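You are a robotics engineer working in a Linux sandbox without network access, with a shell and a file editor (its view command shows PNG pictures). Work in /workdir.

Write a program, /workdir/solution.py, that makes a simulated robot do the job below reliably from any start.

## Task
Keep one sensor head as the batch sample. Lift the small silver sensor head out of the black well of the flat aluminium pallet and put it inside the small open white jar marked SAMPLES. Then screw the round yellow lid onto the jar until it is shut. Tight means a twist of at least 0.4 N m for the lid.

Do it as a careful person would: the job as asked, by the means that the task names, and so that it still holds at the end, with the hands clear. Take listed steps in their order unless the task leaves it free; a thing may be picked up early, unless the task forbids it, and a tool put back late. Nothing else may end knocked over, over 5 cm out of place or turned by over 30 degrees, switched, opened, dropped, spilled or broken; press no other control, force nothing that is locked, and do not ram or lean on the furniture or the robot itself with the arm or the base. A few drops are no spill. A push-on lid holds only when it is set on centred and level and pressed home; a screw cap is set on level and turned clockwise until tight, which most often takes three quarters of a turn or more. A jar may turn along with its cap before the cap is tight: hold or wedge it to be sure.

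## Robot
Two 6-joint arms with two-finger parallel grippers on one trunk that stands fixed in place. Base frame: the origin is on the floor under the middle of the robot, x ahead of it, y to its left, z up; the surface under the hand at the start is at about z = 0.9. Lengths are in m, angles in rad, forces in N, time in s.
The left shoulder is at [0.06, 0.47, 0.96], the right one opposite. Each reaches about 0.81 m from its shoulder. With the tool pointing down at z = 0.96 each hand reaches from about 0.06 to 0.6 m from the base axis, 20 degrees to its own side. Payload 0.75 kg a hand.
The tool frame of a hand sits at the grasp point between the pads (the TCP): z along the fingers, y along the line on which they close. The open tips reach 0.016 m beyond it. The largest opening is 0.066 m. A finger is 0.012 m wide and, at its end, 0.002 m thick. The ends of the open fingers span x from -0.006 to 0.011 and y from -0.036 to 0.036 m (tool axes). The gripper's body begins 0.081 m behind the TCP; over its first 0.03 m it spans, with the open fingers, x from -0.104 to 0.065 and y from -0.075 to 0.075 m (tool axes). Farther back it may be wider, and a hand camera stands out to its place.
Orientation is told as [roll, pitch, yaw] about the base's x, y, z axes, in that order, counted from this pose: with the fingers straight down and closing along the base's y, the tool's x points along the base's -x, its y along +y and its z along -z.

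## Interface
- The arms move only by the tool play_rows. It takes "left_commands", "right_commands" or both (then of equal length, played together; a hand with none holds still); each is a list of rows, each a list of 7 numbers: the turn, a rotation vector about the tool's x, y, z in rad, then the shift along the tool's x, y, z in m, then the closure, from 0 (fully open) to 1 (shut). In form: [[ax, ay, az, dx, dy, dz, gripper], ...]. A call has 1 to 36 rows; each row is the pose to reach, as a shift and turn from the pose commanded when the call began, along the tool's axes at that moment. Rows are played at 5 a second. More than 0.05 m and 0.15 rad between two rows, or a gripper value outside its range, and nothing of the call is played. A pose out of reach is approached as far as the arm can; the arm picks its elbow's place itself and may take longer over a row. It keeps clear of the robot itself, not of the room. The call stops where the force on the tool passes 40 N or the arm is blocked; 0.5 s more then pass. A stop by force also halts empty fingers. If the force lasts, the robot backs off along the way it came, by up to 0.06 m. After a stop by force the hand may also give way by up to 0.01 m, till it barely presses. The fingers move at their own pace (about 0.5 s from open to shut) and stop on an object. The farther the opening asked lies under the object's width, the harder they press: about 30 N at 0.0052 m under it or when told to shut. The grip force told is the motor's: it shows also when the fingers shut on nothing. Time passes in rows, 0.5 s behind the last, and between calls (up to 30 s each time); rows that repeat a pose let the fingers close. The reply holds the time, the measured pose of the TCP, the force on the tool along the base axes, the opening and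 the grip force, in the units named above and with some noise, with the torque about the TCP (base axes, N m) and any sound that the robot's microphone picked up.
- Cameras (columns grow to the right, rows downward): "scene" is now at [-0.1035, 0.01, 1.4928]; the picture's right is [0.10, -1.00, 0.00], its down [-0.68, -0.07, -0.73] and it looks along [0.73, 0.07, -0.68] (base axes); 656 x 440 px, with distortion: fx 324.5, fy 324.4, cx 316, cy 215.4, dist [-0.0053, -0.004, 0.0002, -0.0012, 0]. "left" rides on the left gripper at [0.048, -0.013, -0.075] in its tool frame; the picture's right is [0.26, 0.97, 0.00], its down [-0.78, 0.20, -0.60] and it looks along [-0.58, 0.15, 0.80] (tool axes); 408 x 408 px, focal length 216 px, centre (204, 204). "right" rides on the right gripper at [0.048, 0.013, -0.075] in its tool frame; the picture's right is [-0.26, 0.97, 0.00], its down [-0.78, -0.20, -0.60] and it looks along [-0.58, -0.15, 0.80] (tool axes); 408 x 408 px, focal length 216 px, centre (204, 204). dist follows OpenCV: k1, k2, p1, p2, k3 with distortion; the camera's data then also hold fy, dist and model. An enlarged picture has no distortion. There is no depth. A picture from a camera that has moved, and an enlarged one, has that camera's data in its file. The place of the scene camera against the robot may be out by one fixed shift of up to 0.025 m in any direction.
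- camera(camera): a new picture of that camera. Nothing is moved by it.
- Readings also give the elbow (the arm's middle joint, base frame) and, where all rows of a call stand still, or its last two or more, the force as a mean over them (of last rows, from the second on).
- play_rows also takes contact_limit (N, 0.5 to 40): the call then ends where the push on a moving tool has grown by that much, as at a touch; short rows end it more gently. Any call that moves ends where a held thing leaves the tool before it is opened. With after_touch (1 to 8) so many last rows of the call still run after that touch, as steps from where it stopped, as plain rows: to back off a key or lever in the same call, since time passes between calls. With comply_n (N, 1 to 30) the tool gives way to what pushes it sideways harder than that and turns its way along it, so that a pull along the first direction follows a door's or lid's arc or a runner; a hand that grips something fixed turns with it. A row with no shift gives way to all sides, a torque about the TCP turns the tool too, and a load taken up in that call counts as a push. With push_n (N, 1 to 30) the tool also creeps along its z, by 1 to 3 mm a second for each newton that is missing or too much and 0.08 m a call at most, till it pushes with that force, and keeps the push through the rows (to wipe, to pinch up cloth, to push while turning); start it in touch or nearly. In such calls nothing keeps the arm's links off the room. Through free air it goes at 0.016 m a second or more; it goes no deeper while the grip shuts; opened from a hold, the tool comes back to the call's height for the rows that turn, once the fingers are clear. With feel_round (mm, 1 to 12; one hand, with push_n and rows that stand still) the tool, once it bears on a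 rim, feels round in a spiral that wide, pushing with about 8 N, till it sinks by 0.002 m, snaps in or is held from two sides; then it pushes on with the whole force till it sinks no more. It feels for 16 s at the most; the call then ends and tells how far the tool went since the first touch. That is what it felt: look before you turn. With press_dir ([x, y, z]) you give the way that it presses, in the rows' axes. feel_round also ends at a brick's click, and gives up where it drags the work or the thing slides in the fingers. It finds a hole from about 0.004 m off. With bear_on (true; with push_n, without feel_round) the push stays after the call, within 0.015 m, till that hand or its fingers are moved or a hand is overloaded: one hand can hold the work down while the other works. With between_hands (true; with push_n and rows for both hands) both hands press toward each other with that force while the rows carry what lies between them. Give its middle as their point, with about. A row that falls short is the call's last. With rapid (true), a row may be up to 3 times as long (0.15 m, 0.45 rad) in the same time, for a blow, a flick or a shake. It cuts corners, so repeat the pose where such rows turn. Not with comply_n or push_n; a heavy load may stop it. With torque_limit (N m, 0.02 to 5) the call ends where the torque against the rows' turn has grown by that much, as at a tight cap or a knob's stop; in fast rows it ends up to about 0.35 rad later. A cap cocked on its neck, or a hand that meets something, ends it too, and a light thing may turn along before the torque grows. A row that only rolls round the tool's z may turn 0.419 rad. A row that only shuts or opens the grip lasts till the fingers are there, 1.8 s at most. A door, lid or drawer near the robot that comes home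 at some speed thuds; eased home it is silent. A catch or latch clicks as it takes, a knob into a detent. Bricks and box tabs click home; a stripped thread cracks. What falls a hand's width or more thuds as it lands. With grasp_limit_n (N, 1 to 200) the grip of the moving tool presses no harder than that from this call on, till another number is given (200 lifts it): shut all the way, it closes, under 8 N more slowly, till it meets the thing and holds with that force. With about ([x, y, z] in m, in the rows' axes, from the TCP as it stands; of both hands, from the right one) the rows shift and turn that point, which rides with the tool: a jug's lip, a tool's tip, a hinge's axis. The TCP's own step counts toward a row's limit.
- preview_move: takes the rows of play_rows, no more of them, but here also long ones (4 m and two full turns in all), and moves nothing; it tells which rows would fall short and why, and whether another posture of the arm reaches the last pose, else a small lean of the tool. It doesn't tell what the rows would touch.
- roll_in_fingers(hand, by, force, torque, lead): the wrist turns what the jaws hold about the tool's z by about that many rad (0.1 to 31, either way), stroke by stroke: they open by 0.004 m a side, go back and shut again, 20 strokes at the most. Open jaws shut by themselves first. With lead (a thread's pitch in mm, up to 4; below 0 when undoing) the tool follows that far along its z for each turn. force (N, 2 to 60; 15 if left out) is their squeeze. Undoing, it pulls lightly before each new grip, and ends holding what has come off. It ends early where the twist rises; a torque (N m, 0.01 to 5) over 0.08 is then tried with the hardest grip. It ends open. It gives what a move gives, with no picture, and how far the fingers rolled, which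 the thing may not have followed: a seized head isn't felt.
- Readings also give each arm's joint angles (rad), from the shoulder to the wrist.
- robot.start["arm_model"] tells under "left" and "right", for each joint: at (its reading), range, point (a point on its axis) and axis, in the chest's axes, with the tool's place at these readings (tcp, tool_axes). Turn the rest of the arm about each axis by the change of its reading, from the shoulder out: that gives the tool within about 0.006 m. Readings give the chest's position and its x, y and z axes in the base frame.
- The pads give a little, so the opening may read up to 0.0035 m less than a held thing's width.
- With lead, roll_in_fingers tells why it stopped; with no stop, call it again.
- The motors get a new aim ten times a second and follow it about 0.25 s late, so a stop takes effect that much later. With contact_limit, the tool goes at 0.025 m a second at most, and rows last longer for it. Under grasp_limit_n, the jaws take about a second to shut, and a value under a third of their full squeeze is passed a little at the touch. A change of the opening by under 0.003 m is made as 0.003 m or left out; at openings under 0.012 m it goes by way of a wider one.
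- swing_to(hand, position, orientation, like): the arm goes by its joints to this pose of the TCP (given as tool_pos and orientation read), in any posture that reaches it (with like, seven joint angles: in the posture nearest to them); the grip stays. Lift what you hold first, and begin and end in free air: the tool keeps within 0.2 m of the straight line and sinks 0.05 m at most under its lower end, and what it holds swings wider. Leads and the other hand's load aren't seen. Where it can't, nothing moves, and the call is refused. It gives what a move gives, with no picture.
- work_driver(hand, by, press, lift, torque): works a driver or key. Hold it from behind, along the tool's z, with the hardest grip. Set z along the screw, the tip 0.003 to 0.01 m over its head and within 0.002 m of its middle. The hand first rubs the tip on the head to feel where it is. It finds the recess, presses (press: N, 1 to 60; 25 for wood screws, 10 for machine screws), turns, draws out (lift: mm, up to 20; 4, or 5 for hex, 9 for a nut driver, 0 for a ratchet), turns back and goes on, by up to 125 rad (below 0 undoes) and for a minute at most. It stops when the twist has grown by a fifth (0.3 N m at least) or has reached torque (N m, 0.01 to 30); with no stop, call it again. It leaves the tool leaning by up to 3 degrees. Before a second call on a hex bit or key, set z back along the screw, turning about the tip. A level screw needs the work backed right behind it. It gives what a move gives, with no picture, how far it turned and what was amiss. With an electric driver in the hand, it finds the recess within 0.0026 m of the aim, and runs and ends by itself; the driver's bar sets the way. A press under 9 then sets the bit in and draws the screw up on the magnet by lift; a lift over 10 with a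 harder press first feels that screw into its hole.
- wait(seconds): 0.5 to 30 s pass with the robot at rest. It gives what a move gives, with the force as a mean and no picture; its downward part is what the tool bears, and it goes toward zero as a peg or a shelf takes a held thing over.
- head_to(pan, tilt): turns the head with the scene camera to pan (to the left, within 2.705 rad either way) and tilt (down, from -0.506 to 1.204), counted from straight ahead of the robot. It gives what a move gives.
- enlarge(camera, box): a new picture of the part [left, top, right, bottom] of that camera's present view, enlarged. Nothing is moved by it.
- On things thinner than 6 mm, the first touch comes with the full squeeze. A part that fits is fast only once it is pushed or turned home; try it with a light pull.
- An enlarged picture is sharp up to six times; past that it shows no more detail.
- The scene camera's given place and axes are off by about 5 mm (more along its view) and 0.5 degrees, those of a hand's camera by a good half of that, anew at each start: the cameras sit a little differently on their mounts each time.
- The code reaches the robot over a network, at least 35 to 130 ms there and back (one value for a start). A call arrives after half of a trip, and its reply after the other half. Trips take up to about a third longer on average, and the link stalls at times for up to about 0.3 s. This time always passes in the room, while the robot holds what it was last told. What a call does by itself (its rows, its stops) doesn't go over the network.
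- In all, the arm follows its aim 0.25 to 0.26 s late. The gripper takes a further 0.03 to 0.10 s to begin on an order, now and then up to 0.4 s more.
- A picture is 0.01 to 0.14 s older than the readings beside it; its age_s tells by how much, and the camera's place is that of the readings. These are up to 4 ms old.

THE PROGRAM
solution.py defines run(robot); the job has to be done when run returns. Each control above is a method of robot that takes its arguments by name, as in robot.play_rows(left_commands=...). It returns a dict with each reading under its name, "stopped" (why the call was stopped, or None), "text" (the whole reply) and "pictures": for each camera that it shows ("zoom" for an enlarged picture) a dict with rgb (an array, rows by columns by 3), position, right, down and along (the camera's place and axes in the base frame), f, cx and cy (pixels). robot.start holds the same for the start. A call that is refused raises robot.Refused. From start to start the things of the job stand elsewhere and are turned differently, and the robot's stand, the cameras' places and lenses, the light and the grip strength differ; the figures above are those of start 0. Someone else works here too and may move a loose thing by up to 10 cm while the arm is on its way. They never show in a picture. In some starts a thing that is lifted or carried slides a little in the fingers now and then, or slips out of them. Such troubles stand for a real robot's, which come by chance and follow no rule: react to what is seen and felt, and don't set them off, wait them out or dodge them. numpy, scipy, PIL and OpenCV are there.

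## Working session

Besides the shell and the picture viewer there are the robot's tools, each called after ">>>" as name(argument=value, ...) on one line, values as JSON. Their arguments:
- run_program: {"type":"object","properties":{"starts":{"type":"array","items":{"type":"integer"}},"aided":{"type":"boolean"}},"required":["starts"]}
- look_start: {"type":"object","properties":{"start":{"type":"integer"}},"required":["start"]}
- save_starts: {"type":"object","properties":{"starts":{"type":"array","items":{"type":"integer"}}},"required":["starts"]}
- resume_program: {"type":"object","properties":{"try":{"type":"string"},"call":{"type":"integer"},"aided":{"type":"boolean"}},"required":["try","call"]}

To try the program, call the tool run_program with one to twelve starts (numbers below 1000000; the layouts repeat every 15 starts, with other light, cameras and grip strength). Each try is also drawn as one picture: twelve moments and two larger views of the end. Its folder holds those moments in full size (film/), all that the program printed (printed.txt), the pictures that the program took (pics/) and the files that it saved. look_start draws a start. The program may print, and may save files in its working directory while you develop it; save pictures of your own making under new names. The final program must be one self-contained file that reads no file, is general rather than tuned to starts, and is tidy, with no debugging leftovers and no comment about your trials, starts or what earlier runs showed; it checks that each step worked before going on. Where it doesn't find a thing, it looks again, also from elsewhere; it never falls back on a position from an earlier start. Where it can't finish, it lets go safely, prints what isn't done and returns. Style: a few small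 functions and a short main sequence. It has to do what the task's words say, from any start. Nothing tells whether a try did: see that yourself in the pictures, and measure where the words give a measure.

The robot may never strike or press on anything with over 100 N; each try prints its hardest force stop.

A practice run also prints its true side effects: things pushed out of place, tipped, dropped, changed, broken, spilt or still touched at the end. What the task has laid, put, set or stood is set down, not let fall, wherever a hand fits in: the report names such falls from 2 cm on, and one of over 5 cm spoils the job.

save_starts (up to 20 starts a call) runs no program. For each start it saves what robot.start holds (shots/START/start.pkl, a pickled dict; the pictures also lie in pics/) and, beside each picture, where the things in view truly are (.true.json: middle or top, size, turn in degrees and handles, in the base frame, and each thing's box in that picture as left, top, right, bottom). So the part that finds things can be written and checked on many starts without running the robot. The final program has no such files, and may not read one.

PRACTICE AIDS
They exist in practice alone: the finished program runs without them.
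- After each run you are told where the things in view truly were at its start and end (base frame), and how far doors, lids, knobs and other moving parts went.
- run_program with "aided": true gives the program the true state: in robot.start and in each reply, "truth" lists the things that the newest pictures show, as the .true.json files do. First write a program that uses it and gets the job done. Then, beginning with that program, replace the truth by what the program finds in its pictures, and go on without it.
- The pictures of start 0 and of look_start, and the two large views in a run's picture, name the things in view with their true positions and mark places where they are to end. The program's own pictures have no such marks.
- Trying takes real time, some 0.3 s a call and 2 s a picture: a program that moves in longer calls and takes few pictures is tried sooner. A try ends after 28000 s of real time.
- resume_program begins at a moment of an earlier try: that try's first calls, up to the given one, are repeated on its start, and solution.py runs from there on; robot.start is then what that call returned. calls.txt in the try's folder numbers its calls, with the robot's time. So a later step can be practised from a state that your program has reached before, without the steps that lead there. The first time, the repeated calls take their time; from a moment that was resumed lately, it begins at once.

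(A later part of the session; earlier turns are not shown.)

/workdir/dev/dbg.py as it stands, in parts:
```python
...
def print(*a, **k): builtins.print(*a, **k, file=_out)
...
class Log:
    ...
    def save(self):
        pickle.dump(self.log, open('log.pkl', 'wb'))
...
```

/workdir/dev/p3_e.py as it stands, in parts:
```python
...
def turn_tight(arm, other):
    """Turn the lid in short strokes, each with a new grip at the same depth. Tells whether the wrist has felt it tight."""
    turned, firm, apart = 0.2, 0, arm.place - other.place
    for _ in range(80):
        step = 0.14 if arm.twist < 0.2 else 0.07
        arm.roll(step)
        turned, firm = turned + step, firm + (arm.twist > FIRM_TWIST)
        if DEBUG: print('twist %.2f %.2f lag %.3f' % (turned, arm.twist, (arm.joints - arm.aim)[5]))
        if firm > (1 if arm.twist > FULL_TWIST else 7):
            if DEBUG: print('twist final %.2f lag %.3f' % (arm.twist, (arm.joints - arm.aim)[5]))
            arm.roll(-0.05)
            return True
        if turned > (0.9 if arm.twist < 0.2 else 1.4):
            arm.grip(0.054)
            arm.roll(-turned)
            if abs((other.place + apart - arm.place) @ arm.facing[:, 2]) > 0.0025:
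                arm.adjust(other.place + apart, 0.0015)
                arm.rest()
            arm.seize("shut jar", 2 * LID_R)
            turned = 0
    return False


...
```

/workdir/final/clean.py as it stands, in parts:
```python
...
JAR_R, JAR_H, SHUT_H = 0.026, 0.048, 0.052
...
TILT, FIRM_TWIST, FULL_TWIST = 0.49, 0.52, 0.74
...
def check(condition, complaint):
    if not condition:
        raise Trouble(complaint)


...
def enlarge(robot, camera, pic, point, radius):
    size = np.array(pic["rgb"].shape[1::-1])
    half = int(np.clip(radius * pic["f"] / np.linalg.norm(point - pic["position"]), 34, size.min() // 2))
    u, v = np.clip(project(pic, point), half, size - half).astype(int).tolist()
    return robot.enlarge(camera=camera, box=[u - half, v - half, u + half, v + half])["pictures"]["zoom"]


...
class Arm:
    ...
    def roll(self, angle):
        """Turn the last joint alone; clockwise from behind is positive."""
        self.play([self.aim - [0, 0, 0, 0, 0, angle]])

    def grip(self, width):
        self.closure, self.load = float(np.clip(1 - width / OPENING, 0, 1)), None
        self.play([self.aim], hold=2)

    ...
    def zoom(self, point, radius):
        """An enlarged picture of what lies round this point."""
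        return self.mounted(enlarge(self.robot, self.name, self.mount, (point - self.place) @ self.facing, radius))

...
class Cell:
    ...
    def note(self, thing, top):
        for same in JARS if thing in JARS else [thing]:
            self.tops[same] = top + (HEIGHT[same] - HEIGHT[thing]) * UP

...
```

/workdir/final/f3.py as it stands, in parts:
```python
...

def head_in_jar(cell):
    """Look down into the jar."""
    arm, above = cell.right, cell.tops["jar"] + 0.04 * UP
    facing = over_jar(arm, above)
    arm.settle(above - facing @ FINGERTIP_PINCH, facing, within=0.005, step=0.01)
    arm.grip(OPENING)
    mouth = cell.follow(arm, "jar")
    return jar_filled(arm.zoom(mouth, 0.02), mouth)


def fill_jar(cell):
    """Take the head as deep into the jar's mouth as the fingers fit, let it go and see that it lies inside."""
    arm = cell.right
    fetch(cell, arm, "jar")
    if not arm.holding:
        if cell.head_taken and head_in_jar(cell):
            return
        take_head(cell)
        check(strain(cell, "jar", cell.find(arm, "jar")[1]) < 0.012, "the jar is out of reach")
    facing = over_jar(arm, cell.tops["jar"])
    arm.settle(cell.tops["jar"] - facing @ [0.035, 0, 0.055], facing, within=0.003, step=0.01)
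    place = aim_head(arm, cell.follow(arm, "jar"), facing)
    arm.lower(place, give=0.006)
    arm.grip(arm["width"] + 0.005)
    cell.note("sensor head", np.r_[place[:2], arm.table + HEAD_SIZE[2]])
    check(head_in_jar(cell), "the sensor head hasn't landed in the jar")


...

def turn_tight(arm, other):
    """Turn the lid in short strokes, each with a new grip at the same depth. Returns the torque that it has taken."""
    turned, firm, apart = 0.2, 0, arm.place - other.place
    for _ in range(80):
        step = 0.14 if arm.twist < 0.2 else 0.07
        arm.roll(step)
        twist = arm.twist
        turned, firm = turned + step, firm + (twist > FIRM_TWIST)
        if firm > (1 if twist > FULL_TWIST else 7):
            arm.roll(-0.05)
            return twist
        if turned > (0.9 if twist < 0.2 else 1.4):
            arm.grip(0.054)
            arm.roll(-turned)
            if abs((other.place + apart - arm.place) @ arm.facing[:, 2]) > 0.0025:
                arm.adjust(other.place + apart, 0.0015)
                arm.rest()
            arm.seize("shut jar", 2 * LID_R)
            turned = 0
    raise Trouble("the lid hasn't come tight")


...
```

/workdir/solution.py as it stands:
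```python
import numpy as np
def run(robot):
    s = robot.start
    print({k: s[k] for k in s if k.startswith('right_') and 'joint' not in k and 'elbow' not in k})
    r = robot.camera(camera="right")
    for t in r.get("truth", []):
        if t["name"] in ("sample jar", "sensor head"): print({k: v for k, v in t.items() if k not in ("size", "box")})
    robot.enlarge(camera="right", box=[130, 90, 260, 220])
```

>>> resume_program(try="034_start102", call=83, aided=true)

```text
start 102: the program ran to its end; ended at 95 s after 2 calls; force stops 0; side effects: sample jar is still touched; picture: runs/036_start102/film.png
truly, at the start (base frame, m): sensor head middle [0.47, -0.04, 0.921], turned -90.0 degrees; sample jar middle [0.317, 0.106, 0.924], turned -80.0 degrees; lid middle [0.41, 0.2, 0.906], turned -90.0 degrees; red emergency stop button middle [0.548, 0.345, 0.965], slid to 0.0 (shut 0.0, open 0.006); conveyor pallet middle [0.47, -0.04, 0.912], turned -90.0 degrees; main switch middle [0.607, 0.335, 0.954], turned to 90.0 degrees (shut 0.0, open 90.0); blue reset button middle [0.553, 0.425, 0.95], slid to -0.0 (shut 0.0, open 0.003); conveyor switch middle [0.607, 0.395, 0.954], turned to 0.0 degrees (shut 0.0, open 70.0); cure time dial middle [0.72, 0.18, 1.019], turned to 0.0 degrees (shut 0.0, open 110.0)
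truly, at the end (base frame, m): sensor head middle [0.316, 0.106, 0.909], turned -2.0 degrees; sample jar middle [0.317, 0.106, 0.924], turned -81.0 degrees; lid middle [0.41, 0.2, 0.906], turned -90.0 degrees; conveyor pallet middle [0.47, -0.04, 0.912], turned -90.0 degrees; top right drawer middle [0.427, 0.032, 0.748], slid to 0.0 (shut 0.0, open 0.36); red emergency stop button middle [0.548, 0.345, 0.965], slid to 0.0 (shut 0.0, open 0.006); blue reset button middle [0.553, 0.425, 0.95], slid to -0.0 (shut 0.0, open 0.003); black camera button middle [0.553, 0.475, 0.95], slid to -0.0 (shut 0.0, open 0.003); white gauge button middle [0.553, 0.525, 0.95], slid to -0.0 (shut 0.0, open 0.003); main switch middle [0.607, 0.335, 0.954], turned to 90.0 degrees (shut 0.0, open 90.0); conveyor switch middle [0.607, 0.395, 0.954], turned to 0.0 degrees (shut 0.0, open 70.0); transfer switch middle [0.607, 0.455, 0.954], turned to 0.0 degrees (shut 0.0, open 70.0); green glue button middle [0.553, 0.575, 0.95], slid to -0.0 (shut 0.0, open 0.003); middle right drawer middle [0.42, 0.032, 0.583], slid to 0.0 (shut 0.0, open 0.36); curing drawer middle [0.71, 0.135, 0.927], slid to 0.0 (shut 0.0, open 0.115); glue dose dial middle [0.607, 0.515, 0.954], turned to 55.0 degrees (shut 0.0, open 110.0)
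truly, parts that move: red emergency stop button slides from 0 (shut) to 6 (open) mm: 0 at the start, 0 to 0 on the way, 0 at the end; main switch turns from 0 (shut) to 90 (open) degrees: 90 at the start, 90 to 90 on the way, 90 at the end; blue reset button slides from 0 (shut) to 3 (open) mm: -0 at the start, -0 to -0 on the way, -0 at the end; conveyor switch turns from 0 (shut) to 70 (open) degrees: 0 at the start, 0 to 0 on the way, 0 at the end; cure time dial turns from 0 (shut) to 110 (open) degrees: 0 at the start, 0 to 0 on the way, 0 at the end; top right drawer slides from 0 (shut) to 360 (open) mm: 0 at the start, 0 to 0 on the way, 0 at the end; black camera button slides from 0 (shut) to 3 (open) mm: -0 at the start, -0 to -0 on the way, -0 at the end; white gauge button slides from 0 (shut) to 3 (open) mm: -0 at the start, -0 to -0 on the way, -0 at the end
{'right_tool_pos': [0.3174, 0.0973, 0.9598], 'right_orientation': [-0.061, 0.468, -1.672], 'right_force': [-6.7, -14.1, 0.6], 'right_mean force': [-6.97, -13.88, 0.55], 'right_moment': [0.27, -0.08, -0.05], 'right_width': 0.0244, 'right_grasp_force': 0.1}
{'name': 'sensor head', 'centre': [0.316, 0.106, 0.909], 'yaw': -2.0, 'tilt': 0, 'foot_top_z': [0.904, 0.914]}
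{'name': 'sample jar', 'centre': [0.317, 0.106, 0.924], 'yaw': -81.0, 'tilt': 0, 'foot_top_z': [0.9, 0.948]}
```

>>> resume_program(try="034_start102", call=84, aided=true)

```text
start 102: the program ran to its end; ended at 97 s after 2 calls; force stops 0; side effects: sample jar is still touched; sample jar does not stay where it was left; part does not stay where it was left; picture: runs/037_start102/film.png
truly, at the start (base frame, m): sensor head middle [0.47, -0.04, 0.921], turned -90.0 degrees; sample jar middle [0.317, 0.106, 0.924], turned -80.0 degrees; lid middle [0.41, 0.2, 0.906], turned -90.0 degrees; red emergency stop button middle [0.548, 0.345, 0.965], slid to 0.0 (shut 0.0, open 0.006); conveyor pallet middle [0.47, -0.04, 0.912], turned -90.0 degrees; main switch middle [0.607, 0.335, 0.954], turned to 90.0 degrees (shut 0.0, open 90.0); blue reset button middle [0.553, 0.425, 0.95], slid to -0.0 (shut 0.0, open 0.003); conveyor switch middle [0.607, 0.395, 0.954], turned to 0.0 degrees (shut 0.0, open 70.0); cure time dial middle [0.72, 0.18, 1.019], turned to 0.0 degrees (shut 0.0, open 110.0)
truly, at the end (base frame, m): sensor head middle [0.319, 0.108, 0.942], turned -3.0 degrees; sample jar middle [0.319, 0.107, 0.957], turned -81.0 degrees; lid middle [0.41, 0.2, 0.906], turned -90.0 degrees; conveyor pallet middle [0.47, -0.04, 0.912], turned -90.0 degrees; top right drawer middle [0.427, 0.032, 0.748], slid to 0.0 (shut 0.0, open 0.36); red emergency stop button middle [0.548, 0.345, 0.965], slid to 0.0 (shut 0.0, open 0.006); blue reset button middle [0.553, 0.425, 0.95], slid to -0.0 (shut 0.0, open 0.003); black camera button middle [0.553, 0.475, 0.95], slid to -0.0 (shut 0.0, open 0.003); white gauge button middle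 [0.553, 0.525, 0.95], slid to -0.0 (shut 0.0, open 0.003); main switch middle [0.607, 0.335, 0.954], turned to 90.0 degrees (shut 0.0, open 90.0); conveyor switch middle [0.607, 0.395, 0.954], turned to 0.0 degrees (shut 0.0, open 70.0); transfer switch middle [0.607, 0.455, 0.954], turned to 0.0 degrees (shut 0.0, open 70.0); green glue button middle [0.553, 0.575, 0.95], slid to -0.0 (shut 0.0, open 0.003); glue dose dial middle [0.607, 0.515, 0.954], turned to 55.0 degrees (shut 0.0, open 110.0); curing drawer middle [0.71, 0.135, 0.927], slid to 0.0 (shut 0.0, open 0.115); cure time dial middle [0.72, 0.18, 1.019], turned to 0.0 degrees (shut 0.0, open 110.0)
truly, parts that move: red emergency stop button slides from 0 (shut) to 6 (open) mm: 0 at the start, 0 to 0 on the way, 0 at the end; main switch turns from 0 (shut) to 90 (open) degrees: 90 at the start, 90 to 90 on the way, 90 at the end; blue reset button slides from 0 (shut) to 3 (open) mm: -0 at the start, -0 to -0 on the way, -0 at the end; conveyor switch turns from 0 (shut) to 70 (open) degrees: 0 at the start, 0 to 0 on the way, 0 at the end; cure time dial turns from 0 (shut) to 110 (open) degrees: 0 at the start, 0 to 0 on the way, 0 at the end; top right drawer slides from 0 (shut) to 360 (open) mm: 0 at the start, 0 to 0 on the way, 0 at the end; black camera button slides from 0 (shut) to 3 (open) mm: -0 at the start, -0 to -0 on the way, -0 at the end; white gauge button slides from 0 (shut) to 3 (open) mm: -0 at the start, -0 to -0 on the way, -0 at the end
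{'right_tool_pos': [0.3188, 0.094, 0.9911], 'right_orientation': [-0.049, 0.592, -1.672], 'right_force': [15.2, 26.0, 3.4], 'right_moment': [-0.38, 0.16, 0.12], 'right_width': 0.0244, 'right_grasp_force': 0.0}
{'name': 'sensor head', 'centre': [0.319, 0.108, 0.942], 'yaw': -3.0, 'tilt': 7, 'foot_top_z': [0.936, 0.948]}
{'name': 'sample jar', 'centre': [0.319, 0.107, 0.957], 'yaw': -81.0, 'tilt': 7, 'foot_top_z': [0.929, 0.984]}
```

```bash
cd /workdir; cp final/clean.py solution.py; cd runs/034_start109; ls film; awk '$2>130 && $2<420' calls.txt | awk '{printf "%s:%s%s ", $1, int($2), substr($4,1,1)}'; echo; ls pics | grep png | sort -n | sed -n 40,110p | paste -sd' '
```

```text
00_0s.png
01_41s.png
02_91s.png
03_145s.png
04_228s.png
05_352s.png
06_484s.png
07_560s.png
08_637s.png
09_712s.png
10_825s.png
11_970s.png
107:130p 108:131p 109:132p 110:132e 111:133p 112:134p 113:135p 114:136p 115:137e 116:138p 117:139p 118:140p 119:141p 120:141e 121:142p 122:143p 123:144p 124:145p 125:145e 126:146p 127:147p 128:148p 129:149p 130:150p 131:151p 132:152p 133:154p 134:155p 135:156p 136:156e 137:159p 138:159c 139:159e 140:162p 141:162e 142:162c 143:162e 144:164p 145:165e 146:165e 147:167p 148:168p 149:169p 150:169e 151:170p 152:171p 153:172p 154:173p 155:174p 156:175p 157:176p 158:177p 159:177e 160:178p 161:179p 162:180p 163:181p 164:182p 165:184p 166:185p 167:185e 168:186p 169:187p 170:188p 171:189p 172:190p 173:191p 174:192p 175:193p 176:199p 177:200p 178:201p 179:203p 180:209p 181:209c 182:210e 183:216p 184:216e 185:218p 186:218e 187:219p 188:220p 189:221p 190:222e 191:223p 192:224p 193:225p 194:226p 195:228p 196:230p 197:231p 198:232p 199:233p 200:234p 201:238p 202:240p 203:240e 204:241p 205:242p 206:243p 207:244p 208:245p 209:245e 210:247p 211:248p 212:249p 213:250p 214:252p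 215:253p 216:255p 217:256p 218:257p 219:258p 220:259p 221:262p 222:263p 223:264p 224:265p 225:267p 226:268p 227:269p 228:270p 229:271p 230:273p 231:275p 232:276p 233:278p 234:279p 235:280p 236:281p 237:282p 238:283p 239:284p 240:285p 241:286p 242:287p 243:288p 244:289p 245:290p 246:291p 247:292p 248:293p 249:295p 250:296p 251:297p 252:299p 253:304p 254:306p 255:308p 256:310p 257:310s 258:318p 259:320p 260:320c 261:321c 262:322p 263:322c 264:323c 265:324p 266:324c 267:325c 268:327p 269:327c 270:327c 271:332p 272:332c 273:332e 274:332e 275:337p 276:338c 277:338c 278:340p 279:340c 280:341c 281:343p 282:343c 283:343c 284:345p 285:345c 286:346c 287:349p 288:349c 289:349c 290:351p 291:351c 292:352c 293:354p 294:354c 295:354c 296:356p 297:357c 298:357c 299:359p 300:359c 301:359c 302:361p 303:361c 304:361c 305:362p 306:363c 307:363c 308:365p 309:365c 310:365c 311:370p 312:370c 313:370e 314:370e 315:376p 316:376c 317:376c 318:377p 319:378c 320:378c 321:380p 322:380c 323:380c 324:382p 325:383c 326:383c 327:386p 328:386c 329:386c 330:388p 331:389c 332:389c 333:391p 334:392c 335:392c 336:394p 337:394c 338:394c 339:396p 340:396c 341:397c 342:398p 343:398c 344:398c 345:400p 346:400c 347:400c 348:402p 349:403c 350:403c 351:408p 352:408c 353:408e 354:408e 355:413p 356:413c 357:414c 358:415p 359:415c 360:416c 361:418p 362:418c 363:418c 
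100_zoom.png 102_zoom.png 106_zoom.png 109_zoom.png 117_zoom.png 118_left.png 119_zoom.png 122_zoom.png 123_zoom.png 129_zoom.png 134_zoom.png 140_zoom.png 146_zoom.png 158_zoom.png 160_left.png 161_zoom.png 164_zoom.png 165_left.png 166_zoom.png 168_zoom.png 169_zoom.png 173_zoom.png 183_zoom.png 192_zoom.png 208_left.png 209_zoom.png 212_zoom.png 214_zoom.png 218_zoom.png 233_zoom.png 239_zoom.png 295_left.png 296_left.png 298_left.png 299_left.png 301_left.png 302_left.png 304_left.png 305_left.png 307_scene.png 308_zoom.png 309_zoom.png 311_left.png 312_left.png 314_left.png 315_left.png 317_left.png 318_left.png 320_left.png 321_left.png 323_left.png 324_left.png 327_left.png 328_left.png 330_left.png 331_left.png 333_left.png 334_left.png 336_left.png 337_left.png 339_left.png 340_left.png 342_left.png 343_left.png 345_left.png 346_left.png 349_scene.png 350_zoom.png 351_zoom.png 353_left.png 354_left.png
```

View /workdir/runs/034_start109/film.png

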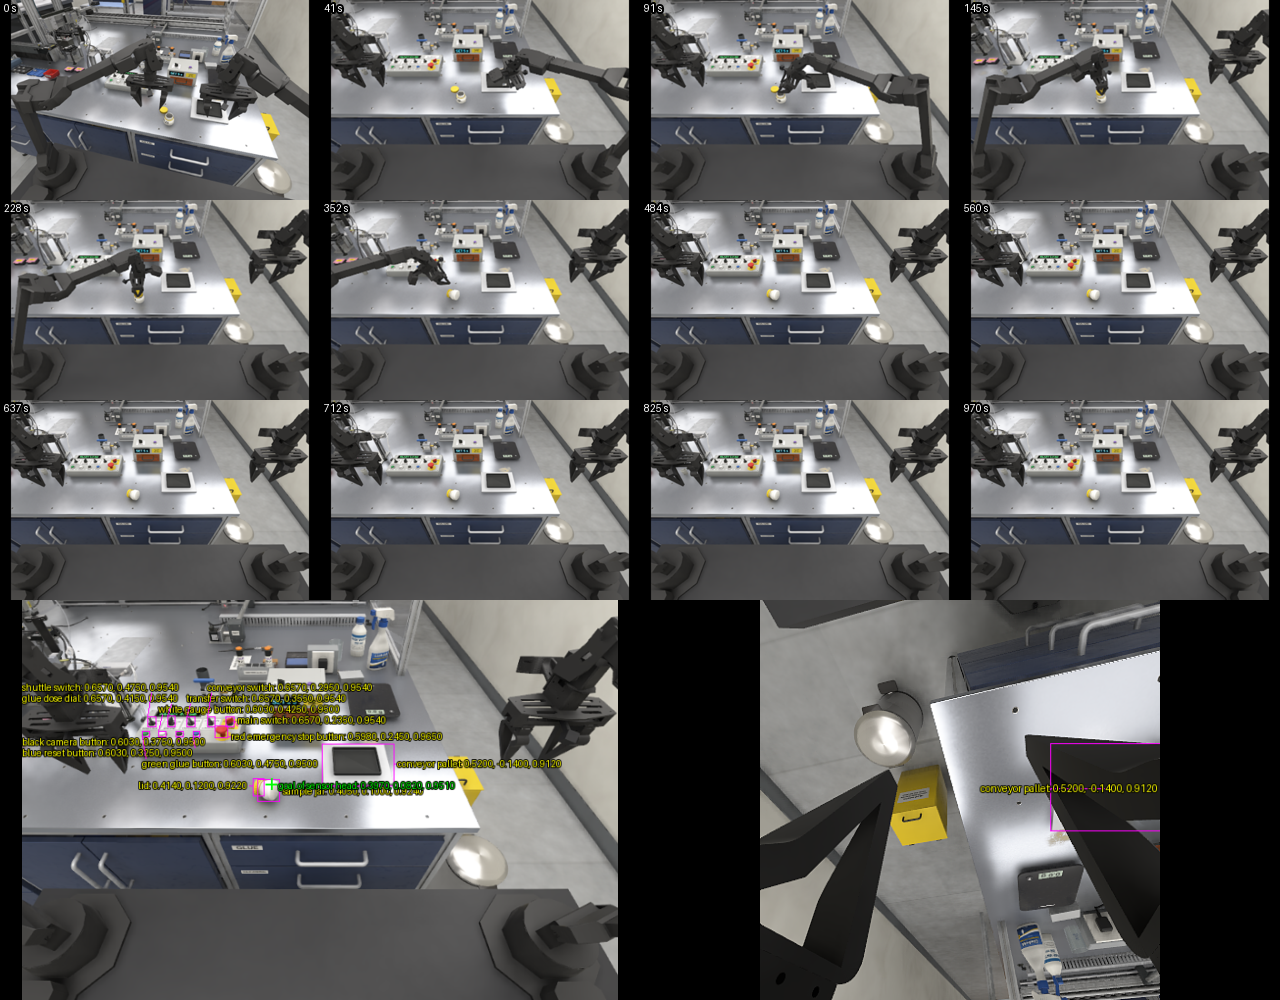

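```bash
cd /workdir; awk '$1>=193 && $1<=256{printf "%s:%.1f%s ", $1, $2-p, substr($4,1,1)} {p=$2}' runs/034_start109/calls.txt; cat > dev/probe.py <<'E'
import numpy as np
def run(robot):
    s = robot.start
    print({k: s[k] for k in s if k.startswith(('right_', 'left_')) and k.endswith(('pos', 'orientation', 'width', 'moment', 't_force'))})
    r = robot.camera(camera="right")
    for t in r.get("truth", []):
        if t["name"] in ("sample jar", "lid"): print({k: v for k, v in t.items() if k not in ("size", "box")})
    robot.enlarge(camera="right", box=[90, 40, 320, 270])
    robot.enlarge(camera="left", box=[90, 40, 320, 270])
E
cp dev/probe.py solution.py
```

```text
193:1.0p 194:1.4p 195:1.2p 196:2.0p 197:1.0p 198:1.0p 199:1.0p 200:1.2p 201:4.6p 202:1.3p 203:0.1e 204:1.3p 205:1.0p 206:1.0p 207:1.0p 208:1.0p 209:0.1e 210:2.0p 211:1.0p 212:1.0p 213:1.1p 214:1.9p 215:1.2p 216:1.2p 217:1.2p 218:1.2p 219:1.2p 220:1.2p 221:2.2p 222:1.4p 223:1.2p 224:1.2p 225:1.2p 226:1.2p 227:1.2p 228:1.2p 229:1.2p 230:1.2p 231:2.4p 232:1.4p 233:1.2p 234:1.3p 235:1.0p 236:1.0p 237:1.0p 238:1.0p 239:1.0p 240:1.0p 241:1.0p 242:1.0p 243:1.0p 244:1.5p 245:1.0p 246:1.0p 247:1.0p 248:1.0p 249:1.1p 250:1.4p 251:1.4p 252:2.1p 253:5.0p 254:1.8p 255:2.2p 256:1.2p 
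```

>>> resume_program(try="034_start109", call=214, aided=true)

```text
start 109: the program ran to its end; ended at 253 s after 3 calls; force stops 0; side effects: sample jar was pushed out of place; sample jar is still touched; sample jar/cap is still touched; picture: runs/038_start109/film.png
truly, at the start (base frame, m): sensor head middle [0.52, -0.14, 0.921], turned -90.0 degrees; sample jar middle [0.389, 0.06, 0.924], turned -153.0 degrees; lid middle [0.46, 0.1, 0.906], turned -90.0 degrees; conveyor pallet middle [0.52, -0.14, 0.912], turned -90.0 degrees; red emergency stop button middle [0.598, 0.245, 0.965], slid to 0.0 (shut 0.0, open 0.006); blue reset button middle [0.603, 0.325, 0.95], slid to -0.0 (shut 0.0, open 0.003); top right drawer middle [0.477, -0.068, 0.748], slid to 0.0 (shut 0.0, open 0.36); main switch middle [0.657, 0.235, 0.954], turned to 90.0 degrees (shut 0.0, open 90.0)
truly, at the end (base frame, m): sensor head middle [0.405, 0.084, 0.928], turned -29.0 degrees; sample jar middle [0.4, 0.081, 0.946], turned 168.0 degrees; lid middle [0.401, 0.092, 0.967], turned 168.0 degrees; conveyor pallet middle [0.52, -0.14, 0.912], turned -90.0 degrees; red emergency stop button middle [0.598, 0.245, 0.965], slid to 0.0 (shut 0.0, open 0.006); top right drawer middle [0.477, -0.068, 0.748], slid to 0.0 (shut 0.0, open 0.36); main switch middle [0.657, 0.235, 0.954], turned to 90.0 degrees (shut 0.0, open 90.0); blue reset button middle [0.603, 0.325, 0.95], slid to -0.0 (shut 0.0, open 0.003); conveyor switch middle [0.657, 0.295, 0.954], turned to 0.0 degrees (shut 0.0, open 70.0); black camera button middle [0.603, 0.375, 0.95], slid to -0.0 (shut 0.0, open 0.003); transfer switch middle [0.657, 0.355, 0.954], turned to 0.0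 degrees (shut 0.0, open 70.0); curing drawer middle [0.76, 0.035, 0.927], slid to 0.0 (shut 0.0, open 0.115); cure time dial middle [0.77, 0.08, 1.019], turned to 0.0 degrees (shut 0.0, open 110.0); purple start button middle [0.77, -0.01, 1.015], slid to -0.0 (shut 0.0, open 0.003); middle right drawer middle [0.47, -0.068, 0.583], slid to 0.0 (shut 0.0, open 0.36); glue dose dial middle [0.657, 0.415, 0.954], turned to 55.0 degrees (shut 0.0, open 110.0)
truly, parts that move: red emergency stop button slides from 0 (shut) to 6 (open) mm: 0 at the start, 0 to 0 on the way, 0 at the end; blue reset button slides from 0 (shut) to 3 (open) mm: -0 at the start, -0 to -0 on the way, -0 at the end; top right drawer slides from 0 (shut) to 360 (open) mm: 0 at the start, 0 to 0 on the way, 0 at the end; main switch turns from 0 (shut) to 90 (open) degrees: 90 at the start, 90 to 90 on the way, 90 at the end; black camera button slides from 0 (shut) to 3 (open) mm: -0 at the start, -0 to -0 on the way, -0 at the end; white gauge button slides from 0 (shut) to 3 (open) mm: -0 at the start, -0 to -0 on the way, -0 at the end; green glue button slides from 0 (shut) to 3 (open) mm: -0 at the start, -0 to -0 on the way, -0 at the end; transfer switch turns from 0 (shut) to 70 (open) degrees: 0 at the start, 0 to 0 on the way, 0 at the end
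{'left_tool_pos': [0.3987, 0.097, 0.9737], 'left_orientation': [-0.084, -0.429, -1.463], 'left_force': [2.2, -1.9, -1.5], 'left_moment': [-0.13, -0.02, 0.06], 'left_width': 0.0428, 'right_tool_pos': [0.3995, 0.0668, 0.9407], 'right_orientation': [-0.03, 0.702, -1.761], 'right_force': [-4.4, -7.5, 0.8], 'right_moment': [-0.03, -0.04, 0.04], 'right_width': 0.0503}
{'name': 'sample jar', 'centre': [0.4, 0.081, 0.946], 'yaw': 168.0, 'tilt': 29, 'foot_top_z': [0.912, 0.981]}
{'name': 'lid', 'centre': [0.401, 0.092, 0.967], 'yaw': 168.0, 'tilt': 29, 'foot_top_z': [0.95, 0.983]}
```

>>> resume_program(try="034_start109", call=233, aided=true)

```text
start 109: the program ran to its end; ended at 279 s after 3 calls; force stops 0; side effects: sample jar was pushed out of place; sample jar is still touched; sample jar/cap is still touched; picture: runs/039_start109/film.png
truly, at the start (base frame, m): sensor head middle [0.52, -0.14, 0.921], turned -90.0 degrees; sample jar middle [0.389, 0.06, 0.924], turned -153.0 degrees; lid middle [0.46, 0.1, 0.906], turned -90.0 degrees; conveyor pallet middle [0.52, -0.14, 0.912], turned -90.0 degrees; red emergency stop button middle [0.598, 0.245, 0.965], slid to 0.0 (shut 0.0, open 0.006); blue reset button middle [0.603, 0.325, 0.95], slid to -0.0 (shut 0.0, open 0.003); top right drawer middle [0.477, -0.068, 0.748], slid to 0.0 (shut 0.0, open 0.36); main switch middle [0.657, 0.235, 0.954], turned to 90.0 degrees (shut 0.0, open 90.0)
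truly, at the end (base frame, m): sample jar middle [0.398, 0.082, 0.946], turned 168.0 degrees; lid middle [0.4, 0.093, 0.965], turned 63.0 degrees; conveyor pallet middle [0.52, -0.14, 0.912], turned -90.0 degrees; top right drawer middle [0.477, -0.068, 0.748], slid to 0.0 (shut 0.0, open 0.36); blue reset button middle [0.603, 0.325, 0.95], slid to -0.0 (shut 0.0, open 0.003); black camera button middle [0.603, 0.375, 0.95], slid to -0.0 (shut 0.0, open 0.003); curing drawer middle [0.76, 0.035, 0.927], slid to 0.0 (shut 0.0, open 0.115); cure time dial middle [0.77, 0.08, 1.019], turned to 0.0 degrees (shut 0.0, open 110.0); purple start button middle [0.77, -0.01, 1.015], slid to -0.0 (shut 0.0, open 0.003); middle right drawer middle [0.47, -0.068, 0.583], slid to 0.0 (shut 0.0, open 0.36); ring binder middle [0.55, 0.36, 0.644], turned -90.0 degrees
truly, parts that move: red emergency stop button slides from 0 (shut) to 6 (open) mm: 0 at the start, 0 to 0 on the way, 0 at the end; blue reset button slides from 0 (shut) to 3 (open) mm: -0 at the start, -0 to -0 on the way, -0 at the end; top right drawer slides from 0 (shut) to 360 (open) mm: 0 at the start, 0 to 0 on the way, 0 at the end; main switch turns from 0 (shut) to 90 (open) degrees: 90 at the start, 90 to 90 on the way, 90 at the end; black camera button slides from 0 (shut) to 3 (open) mm: -0 at the start, -0 to -0 on the way, -0 at the end; curing drawer slides from 0 (shut) to 115 (open) mm: 0 at the start, 0 to 0 on the way, 0 at the end; cure time dial turns from 0 (shut) to 110 (open) degrees: 0 at the start, 0 to 0 on the way, 0 at the end; purple start button slides from 0 (shut) to 3 (open) mm: -0 at the start, -0 to -0 on the way, -0 at the end
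{'left_tool_pos': [0.3979, 0.0978, 0.9748], 'left_orientation': [-0.115, -0.417, -1.388], 'left_force': [1.0, -1.2, 0.1], 'left_moment': [0.03, 0.18, 0.15], 'left_width': 0.0428, 'right_tool_pos': [0.3985, 0.0686, 0.9398], 'right_orientation': [-0.035, 0.701, -1.764], 'right_force': [-2.4, -2.2, 2.1], 'right_moment': [-0.06, 0.01, -0.06], 'right_width': 0.0503}
{'name': 'sample jar', 'centre': [0.398, 0.082, 0.946], 'yaw': 168.0, 'tilt': 28, 'foot_top_z': [0.911, 0.98]}
{'name': 'lid', 'centre': [0.4, 0.093, 0.965], 'yaw': 63.0, 'tilt': 28, 'foot_top_z': [0.947, 0.983]}
```

>>> resume_program(try="034_start109", call=248, aided=true)

```text
start 109: the program ran to its end; ended at 294 s after 3 calls; force stops 0; side effects: sample jar tipped; sample jar was pushed out of place; sample jar is still touched; sample jar/cap is still touched; picture: runs/040_start109/film.png
truly, at the start (base frame, m): sensor head middle [0.52, -0.14, 0.921], turned -90.0 degrees; sample jar middle [0.389, 0.06, 0.924], turned -153.0 degrees; lid middle [0.46, 0.1, 0.906], turned -90.0 degrees; conveyor pallet middle [0.52, -0.14, 0.912], turned -90.0 degrees; red emergency stop button middle [0.598, 0.245, 0.965], slid to 0.0 (shut 0.0, open 0.006); blue reset button middle [0.603, 0.325, 0.95], slid to -0.0 (shut 0.0, open 0.003); top right drawer middle [0.477, -0.068, 0.748], slid to 0.0 (shut 0.0, open 0.36); main switch middle [0.657, 0.235, 0.954], turned to 90.0 degrees (shut 0.0, open 90.0)
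truly, at the end (base frame, m): sample jar middle [0.396, 0.074, 0.951], turned 138.0 degrees; lid middle [0.399, 0.087, 0.968], turned 8.0 degrees; red emergency stop button middle [0.598, 0.245, 0.965], slid to 0.0 (shut 0.0, open 0.006); conveyor pallet middle [0.52, -0.14, 0.912], turned -90.0 degrees; top right drawer middle [0.477, -0.068, 0.748], slid to 0.0 (shut 0.0, open 0.36); blue reset button middle [0.603, 0.325, 0.95], slid to -0.0 (shut 0.0, open 0.003); black camera button middle [0.603, 0.375, 0.95], slid to -0.0 (shut 0.0, open 0.003); curing drawer middle [0.76, 0.035, 0.927], slid to 0.0 (shut 0.0, open 0.115); cure time dial middle [0.77, 0.08, 1.019], turned to 0.0 degrees (shut 0.0, open 110.0); purple start button middle [0.77, -0.01, 1.015], slid to -0.0 (shut 0.0, open 0.003); middle right drawer middle [0.47, -0.068, 0.583], slid to 0.0 (shut 0.0, open 0.36); ring binder middle [0.55, 0.36, 0.644], turned -90.0 degrees
truly, parts that move: red emergency stop button slides from 0 (shut) to 6 (open) mm: 0 at the start, 0 to 0 on the way, 0 at the end; blue reset button slides from 0 (shut) to 3 (open) mm: -0 at the start, -0 to -0 on the way, -0 at the end; top right drawer slides from 0 (shut) to 360 (open) mm: 0 at the start, 0 to 0 on the way, 0 at the end; main switch turns from 0 (shut) to 90 (open) degrees: 90 at the start, 90 to 90 on the way, 90 at the end; black camera button slides from 0 (shut) to 3 (open) mm: -0 at the start, -0 to -0 on the way, -0 at the end; curing drawer slides from 0 (shut) to 115 (open) mm: 0 at the start, 0 to 0 on the way, 0 at the end; cure time dial turns from 0 (shut) to 110 (open) degrees: 0 at the start, 0 to 0 on the way, 0 at the end; purple start button slides from 0 (shut) to 3 (open) mm: -0 at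 the start, -0 to -0 on the way, -0 at the end
{'left_tool_pos': [0.3985, 0.095, 0.9773], 'left_orientation': [0.346, -0.293, -2.554], 'left_force': [6.3, -6.7, 1.3], 'left_moment': [-0.21, 0.36, 0.53], 'left_width': 0.0425, 'right_tool_pos': [0.3971, 0.0694, 0.9391], 'right_orientation': [-0.049, 0.696, -1.78], 'right_force': [-10.1, -8.6, -0.1], 'right_moment': [0.26, -0.27, -0.65], 'right_width': 0.0466}
{'name': 'sample jar', 'centre': [0.396, 0.074, 0.951], 'yaw': 138.0, 'tilt': 37, 'foot_top_z': [0.91, 0.992]}
{'name': 'lid', 'centre': [0.399, 0.087, 0.968], 'yaw': 8.0, 'tilt': 37, 'foot_top_z': [0.946, 0.99]}
```

```bash
cd /workdir; cp final/clean.py solution.py; ls runs/038_start109/pics runs/040_start109/pics | grep png; python - <<'E'
from PIL import Image
import glob
fs=[f for r in ('038','039','040') for f in sorted(glob.glob(f'/workdir/runs/{r}_start109/pics/*zoom.png'))[-2:]]
print(fs)
S=Image.new('RGB',(1500,1000))
for i,f in enumerate(fs): S.paste(Image.open(f).convert('RGB').resize((500,500)),(i//2*500,i%2*500))
S.save('/workdir/pics/s.png')
E
```

```text
247_right.png
248_zoom.png
250_zoom.png
287_right.png
288_zoom.png
289_zoom.png
['/workdir/runs/038_start109/pics/248_zoom.png', '/workdir/runs/038_start109/pics/250_zoom.png', '/workdir/runs/039_start109/pics/270_zoom.png', '/workdir/runs/039_start109/pics/271_zoom.png', '/workdir/runs/040_start109/pics/288_zoom.png', '/workdir/runs/040_start109/pics/289_zoom.png']
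```

View /workdir/pics/s.png

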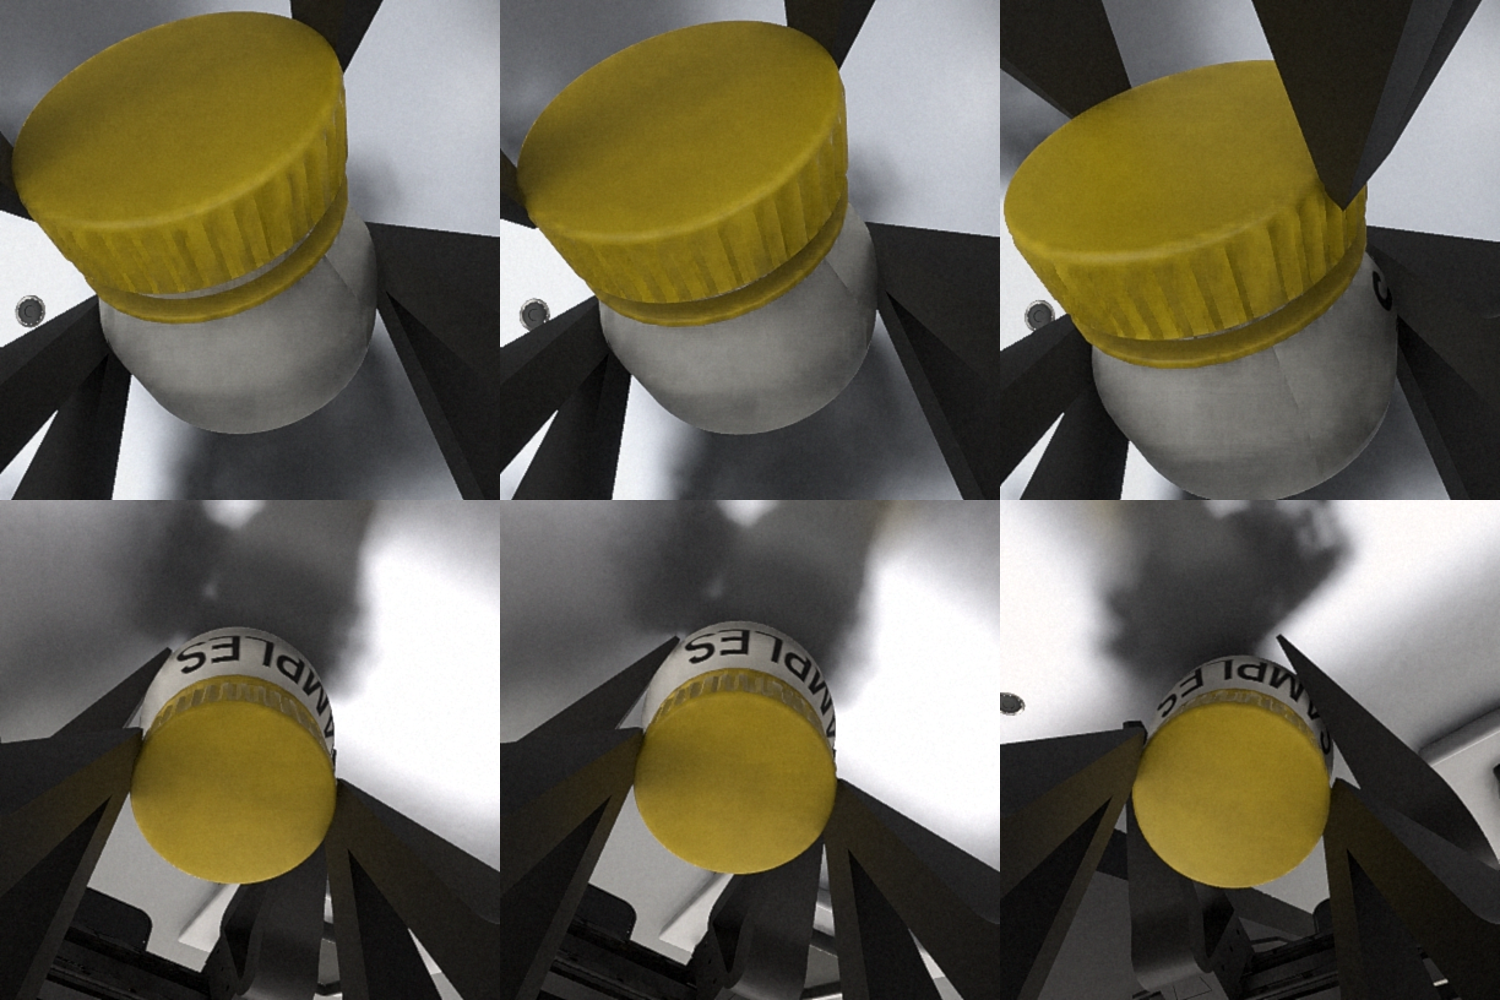

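```bash
cd /workdir; cat > dev/an31.py <<'E'
import pickle,sys,glob,numpy as np
from scipy.spatial.transform import Rotation as R
D=np.diag([-1.,1,-1])
for run in sorted(sum([glob.glob('/workdir/runs/%s*'%a) for a in sys.argv[1:]],[])):
    try: L=pickle.load(open(run+'/log.pkl','rb'))
    except Exception: continue
    out=[]; free=[]; g=None
    for i,(n,kw,r) in enumerate(L):
        if n!='play_rows' or 'left_commands' not in kw: continue
        rows=np.array(kw['left_commands'])
        if r['right_width']>0.04 and r['right_grasp_force']>10 and 0.03<r['left_width']<0.046 and 0.06<rows[-1,2]<0.15 and np.abs(rows[-1,3:6]).max()<1e-3:
            F=R.from_euler('xyz',r['left_orientation']).as_matrix()@D
            t=-np.array(r['left_moment'])@F[:,2]
            out.append((t,np.array(r['right_moment'])@F[:,2],1000*r['right_width'],1000*r['left_width'])); g=(r['left_grasp_force'],r['right_grasp_force'])
    if not out: continue
    o=np.array(out); k=np.argmax(o[:,0]>0.4)
    print(run[-11:],'g%.0f/%.0f'%g,'free %.2f'%np.median(o[:max(k-3,1),0]),'|',' '.join('%.2f'%x for x in o[max(k-2,0):,0]),'| R %.2f'%o[-1,1],'wR %.1f>%.1f'%(o[0,2],o[-1,2]),'wL %.1f'%o[-1,3])
E
python dev/an31.py 026 027 028 030 032 033
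```

```text
026_start32 g33/33 free 0.05 | 0.24 0.36 0.45 0.61 | R 0.30 wR 49.1>49.1 wL 42.4
027_start42 g33/32 free 0.11 | 0.20 0.39 0.46 | R 0.25 wR 50.8>50.5 wL 42.8
027_start43 g32/33 free 0.13 | 0.25 0.36 0.47 | R 0.35 wR 49.6>49.6 wL 42.5
027_start44 g29/29 free 0.10 | 0.19 0.40 0.42 0.56 | R 0.36 wR 50.8>50.8 wL 42.3
027_start45 g24/24 free 0.13 | 0.09 0.34 0.52 | R 0.26 wR 49.9>49.9 wL 42.5
027_start46 g29/26 free 0.12 | 0.26 0.14 0.49 | R 0.16 wR 50.8>49.3 wL 42.3
027_start47 g33/28 free 0.02 | 0.14 0.36 0.59 0.68 | R 0.27 wR 50.8>49.3 wL 42.7
027_start48 g33/32 free 0.13 | 0.27 0.29 0.55 | R 0.29 wR 50.0>49.6 wL 42.6
027_start49 g33/33 free 0.09 | 0.09 0.27 0.43 0.50 | R 0.23 wR 50.7>50.7 wL 42.1
027_start50 g29/26 free 0.10 | 0.16 0.30 0.45 0.59 | R 0.39 wR 50.0>49.3 wL 42.3
027_start51 g25/25 free 0.08 | 0.10 0.32 0.44 0.60 | R 0.28 wR 50.8>50.8 wL 42.6
028_start52 g33/33 free 0.07 | 0.05 0.07 0.44 0.46 0.55 0.70 0.76 | R 0.56 wR 50.8>50.8 wL 42.6
028_start53 g29/26 free 0.11 | 0.05 0.33 0.41 0.43 0.63 0.74 0.83 | R 0.41 wR 50.6>49.5 wL 42.7
028_start54 g33/32 free 0.12 | 0.15 0.40 0.49 0.60 0.81 | R 0.49 wR 50.2>50.2 wL 42.4
028_start55 g33/33 free 0.11 | 0.13 0.12 0.42 0.46 0.61 0.73 0.77 | R 0.53 wR 49.1>49.1 wL 42.6
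028_start56 g32/31 free 0.04 | 0.40 0.37 0.60 0.71 0.81 | R 0.46 wR 49.7>49.2 wL 42.5
028_start57 g21/20 free 0.11 | 0.20 0.32 0.50 0.51 0.69 0.60 0.65 0.62 0.56 0.61 0.71 0.43 0.36 0.57 | R 0.14 wR 50.3>48.1 wL 42.6
028_start58 g32/33 free 0.09 | 0.28 0.38 0.55 0.56 0.69 0.73 0.68 0.80 | R 0.57 wR 49.9>49.9 wL 42.1
028_start59 g31/28 free 0.05 | 0.17 0.38 0.44 0.50 0.52 0.39 0.36 0.23 0.53 0.65 0.71 0.76 | R 0.58 wR 50.8>49.3 wL 42.2
028_start60 g33/32 free 0.09 | 0.08 0.29 0.48 0.51 0.69 0.70 0.79 | R 0.61 wR 51.2>50.8 wL 42.4
028_start61 g25/22 free 0.08 | 0.17 0.36 0.49 0.50 0.58 0.69 0.66 0.73 0.70 0.58 0.71 0.80 | R 0.63 wR 50.2>49.4 wL 42.4
030_start62 g33/33 free 0.12 | 0.27 0.40 0.55 0.60 0.71 0.78 | R 0.54 wR 49.5>49.5 wL 42.2
030_start64 g29/28 free 0.13 | 0.15 0.30 0.49 0.58 0.59 0.71 0.87 | R 0.49 wR 49.5>49.1 wL 42.9
030_start65 g27/26 free 0.13 | 0.21 0.36 0.56 0.50 0.75 | R 0.47 wR 50.4>50.4 wL 42.7
030_start66 g33/32 free 0.09 | 0.32 0.39 0.48 0.62 0.68 0.77 | R 0.56 wR 49.7>49.3 wL 42.7
030_start67 g27/26 free 0.03 | 0.24 0.32 0.41 0.59 0.63 0.86 | R 0.54 wR 50.2>49.9 wL 42.6
030_start68 g27/22 free 0.10 | 0.23 0.38 0.43 0.63 0.63 0.46 0.42 0.44 0.68 0.86 | R 0.62 wR 50.9>49.3 wL 42.7
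030_start69 g20/21 free 0.12 | 0.23 0.29 0.47 0.66 0.64 0.73 0.67 0.77 | R 0.54 wR 49.3>49.3 wL 42.6
030_start70 g33/33 free 0.07 | 0.39 0.38 0.63 0.70 0.85 | R 0.52 wR 50.6>50.6 wL 42.4
030_start71 g33/33 free 0.03 | 0.25 0.38 0.57 0.71 0.78 | R 0.59 wR 50.7>50.3 wL 42.5
032_start63 g24/21 free 0.12 | 0.16 0.20 0.50 0.60 0.65 0.72 0.80 | R 0.46 wR 50.7>49.6 wL 42.5
032_start72 g33/33 free 0.11 | 0.24 0.19 0.49 0.64 0.76 | R 0.43 wR 49.1>49.1 wL 42.7
032_start73 g33/28 free 0.08 | 0.06 0.21 0.54 0.24 0.51 0.63 0.78 | R 0.71 wR 50.8>49.3 wL 42.7
032_start74 g26/23 free 0.11 | 0.14 0.19 0.54 0.46 0.63 0.36 0.57 0.58 0.58 0.56 0.42 0.59 0.59 | R 0.39 wR 50.9>47.7 wL 42.6
032_start75 g33/32 free 0.14 | 0.28 0.39 0.55 0.54 0.70 0.79 | R 0.47 wR 49.5>49.3 wL 42.7
032_start76 g30/29 free 0.11 | 0.13 0.13 0.45 0.59 0.68 0.68 0.81 | R 0.56 wR 50.3>50.3 wL 42.8
032_start78 g26/25 free 0.14 | 0.20 0.40 0.41 0.65 0.68 0.89 | R 0.56 wR 50.2>49.7 wL 42.7
032_start79 g33/29 free 0.02 | 0.25 0.36 0.41 0.40 0.63 0.70 0.84 | R 0.47 wR 50.3>49.2 wL 42.4
032_start81 g33/29 free 0.09 | 0.26 0.39 0.50 0.46 0.45 0.70 0.69 0.75 | R 0.59 wR 50.4>49.3 wL 42.8
032_start84 g30/26 free 0.13 | 0.26 0.39 0.47 0.63 0.69 0.78 | R 0.43 wR 50.6>49.3 wL 42.2
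033_start73 g33/33 free 0.08 | 0.02 0.28 0.41 0.61 0.73 0.76 | R 0.53 wR 50.6>50.6 wL 42.7
033_start77 g27/22 free 0.12 | 0.28 0.34 0.47 0.60 0.47 0.58 0.52 0.74 0.77 | R 0.44 wR 50.8>49.2 wL 42.4
033_start80 g33/31 free 0.14 | 0.14 0.39 0.49 0.51 0.67 0.70 0.72 0.88 | R 0.51 wR 49.8>49.2 wL 42.4
033_start82 g32/30 free 0.10 | 0.14 0.25 0.46 0.58 0.64 0.73 0.79 | R 0.66 wR 49.8>49.0 wL 42.6
033_start83 g26/23 free 0.13 | 0.32 0.40 0.65 0.56 0.61 0.82 | R 0.45 wR 50.7>49.4 wL 42.6
033_start85 g28/28 free 0.06 | 0.25 0.37 0.56 0.64 0.75 | R 0.49 wR 50.0>50.0 wL 42.6
033_start86 g30/29 free 0.09 | 0.18 0.38 0.51 0.67 0.89 | R 0.51 wR 49.9>49.9 wL 42.7
033_start87 g32/28 free 0.02 | -0.04 0.26 0.51 0.46 0.50 0.44 0.53 0.64 0.71 0.78 | R 0.61 wR 50.8>49.2 wL 42.7
033_start88 g33/33 free 0.08 | 0.11 0.18 0.43 0.48 0.60 0.78 | R 0.49 wR 49.2>49.2 wL 42.4
033_start89 g33/33 free 0.12 | 0.10 0.20 0.41 0.62 0.73 0.81 | R 0.56 wR 50.4>50.3 wL 42.2
```

```bash
cd /workdir/final; python - <<'E'
p=open('f3.py').read()
old=p[p.index('def turn_tight'):p.index('        if turned > (0.9')]
new='''def turn_tight(arm, other):
    """Turn the lid in short strokes, each with a new grip at the same depth. Returns the most torque that it took.

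    It is tight at the full torque, or at a firm one that lasts while the jar slides round in the other hand."""
    turned, twists, apart = 0.2, [], arm.place - other.place
    for _ in range(80):
        step = 0.14 if arm.twist < 0.2 else 0.07
        arm.roll(step)
        turned += step
        twists.append(arm.twist)
        held = other["width"] > 2 * JAR_R - 0.0035
        if sum(twist > FIRM_TWIST for twist in twists) > (4 if held and arm.twist < FULL_TWIST else 1):
            arm.roll(-0.05)
            return max(twists)
        check(held, "the jar is working its way out of the fingers")
'''
p=p.replace(old,new).replace("if turned > (0.9 if twist < 0.2 else 1.4):","if turned > (0.9 if arm.twist < 0.2 else 1.4):")
old=p[p.index('def head_in_jar'):p.index('def fill_jar')]
p=p.replace(old,'''def release_head(arm):
    """Let go and shut the fingers again, since open ones may wedge in the mouth and lift the jar."""
    arm.grip(arm["width"] + 0.005)
    arm.grip(0)
    arm.load = "sensor head" if arm["width"] > 0.006 else None
    check(not arm.holding, "the sensor head doesn't drop into the jar")


'''+old)
p=p.replace('''    arm.grip(arm["width"] + 0.005)
    cell.note("sensor head"''','''    release_head(arm)
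    cell.note("sensor head"''')
open('f3.py','w').write(p)
E
cat > tail.py <<'E'


import pickle as _pickle
_run = run
class _Log:
    def __init__(self, robot):
        self.robot = robot; self.start = robot.start; self.Refused = robot.Refused; self.log = [('start', {}, robot.start)]
    def __getattr__(self, name):
        def call(**kw):
            import sys
            f, where = sys._getframe(1), []
            while f and f.f_code.co_name != 'run': where.append(f.f_code.co_name); f = f.f_back
            r = getattr(self.robot, name)(**kw)
            self.log.append((name, kw, dict(r, where='/'.join(where[::-1]), pictures={k: {a: b for a, b in v.items() if a != 'rgb'} for k, v in (r.get('pictures') or {}).items()})))
            return r
        return call
def run(robot):
    robot = _Log(robot)
    try:
        _run(robot)
    finally:
        _pickle.dump(robot.log, open('log.pkl', 'wb'))
E
cat > mk.sh <<'E'
#!/bin/bash
# mk.sh [extra files] : clean.py, and solution.py with the extras appended
cd /workdir/final; cat f1.py f2.py f3.py > clean.py; cat clean.py "$@" > ../solution.py; python -c "import ast;ast.parse(open('/workdir/solution.py').read())"; awk 'length>120{print "long line", FNR}' clean.py
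E
chmod +x mk.sh; ./mk.sh tail.py; sed -n '/^def turn_tight/,/^def tighten_lid/p' f3.py
```

```text
def turn_tight(arm, other):
    """Turn the lid in short strokes, each with a new grip at the same depth. Returns the most torque that it took.

    It is tight at the full torque, or at a firm one that lasts while the jar slides round in the other hand."""
    turned, twists, apart = 0.2, [], arm.place - other.place
    for _ in range(80):
        step = 0.14 if arm.twist < 0.2 else 0.07
        arm.roll(step)
        turned += step
        twists.append(arm.twist)
        held = other["width"] > 2 * JAR_R - 0.0035
        if sum(twist > FIRM_TWIST for twist in twists) > (4 if held and arm.twist < FULL_TWIST else 1):
            arm.roll(-0.05)
            return max(twists)
        check(held, "the jar is working its way out of the fingers")
        if turned > (0.9 if arm.twist < 0.2 else 1.4):
            arm.grip(0.054)
            arm.roll(-turned)
            if abs((other.place + apart - arm.place) @ arm.facing[:, 2]) > 0.0025:
                arm.adjust(other.place + apart, 0.0015)
                arm.rest()
            arm.seize("shut jar", 2 * LID_R)
            turned = 0
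    raise Trouble("the lid hasn't come tight")


def tighten_lid(cell):
```

```bash
cd /workdir/final; cat > x6.py <<'E'


def beside_wall(pic, top, length):
    return True
E
./mk.sh x6.py tail.py
```

```text
(no output)
```

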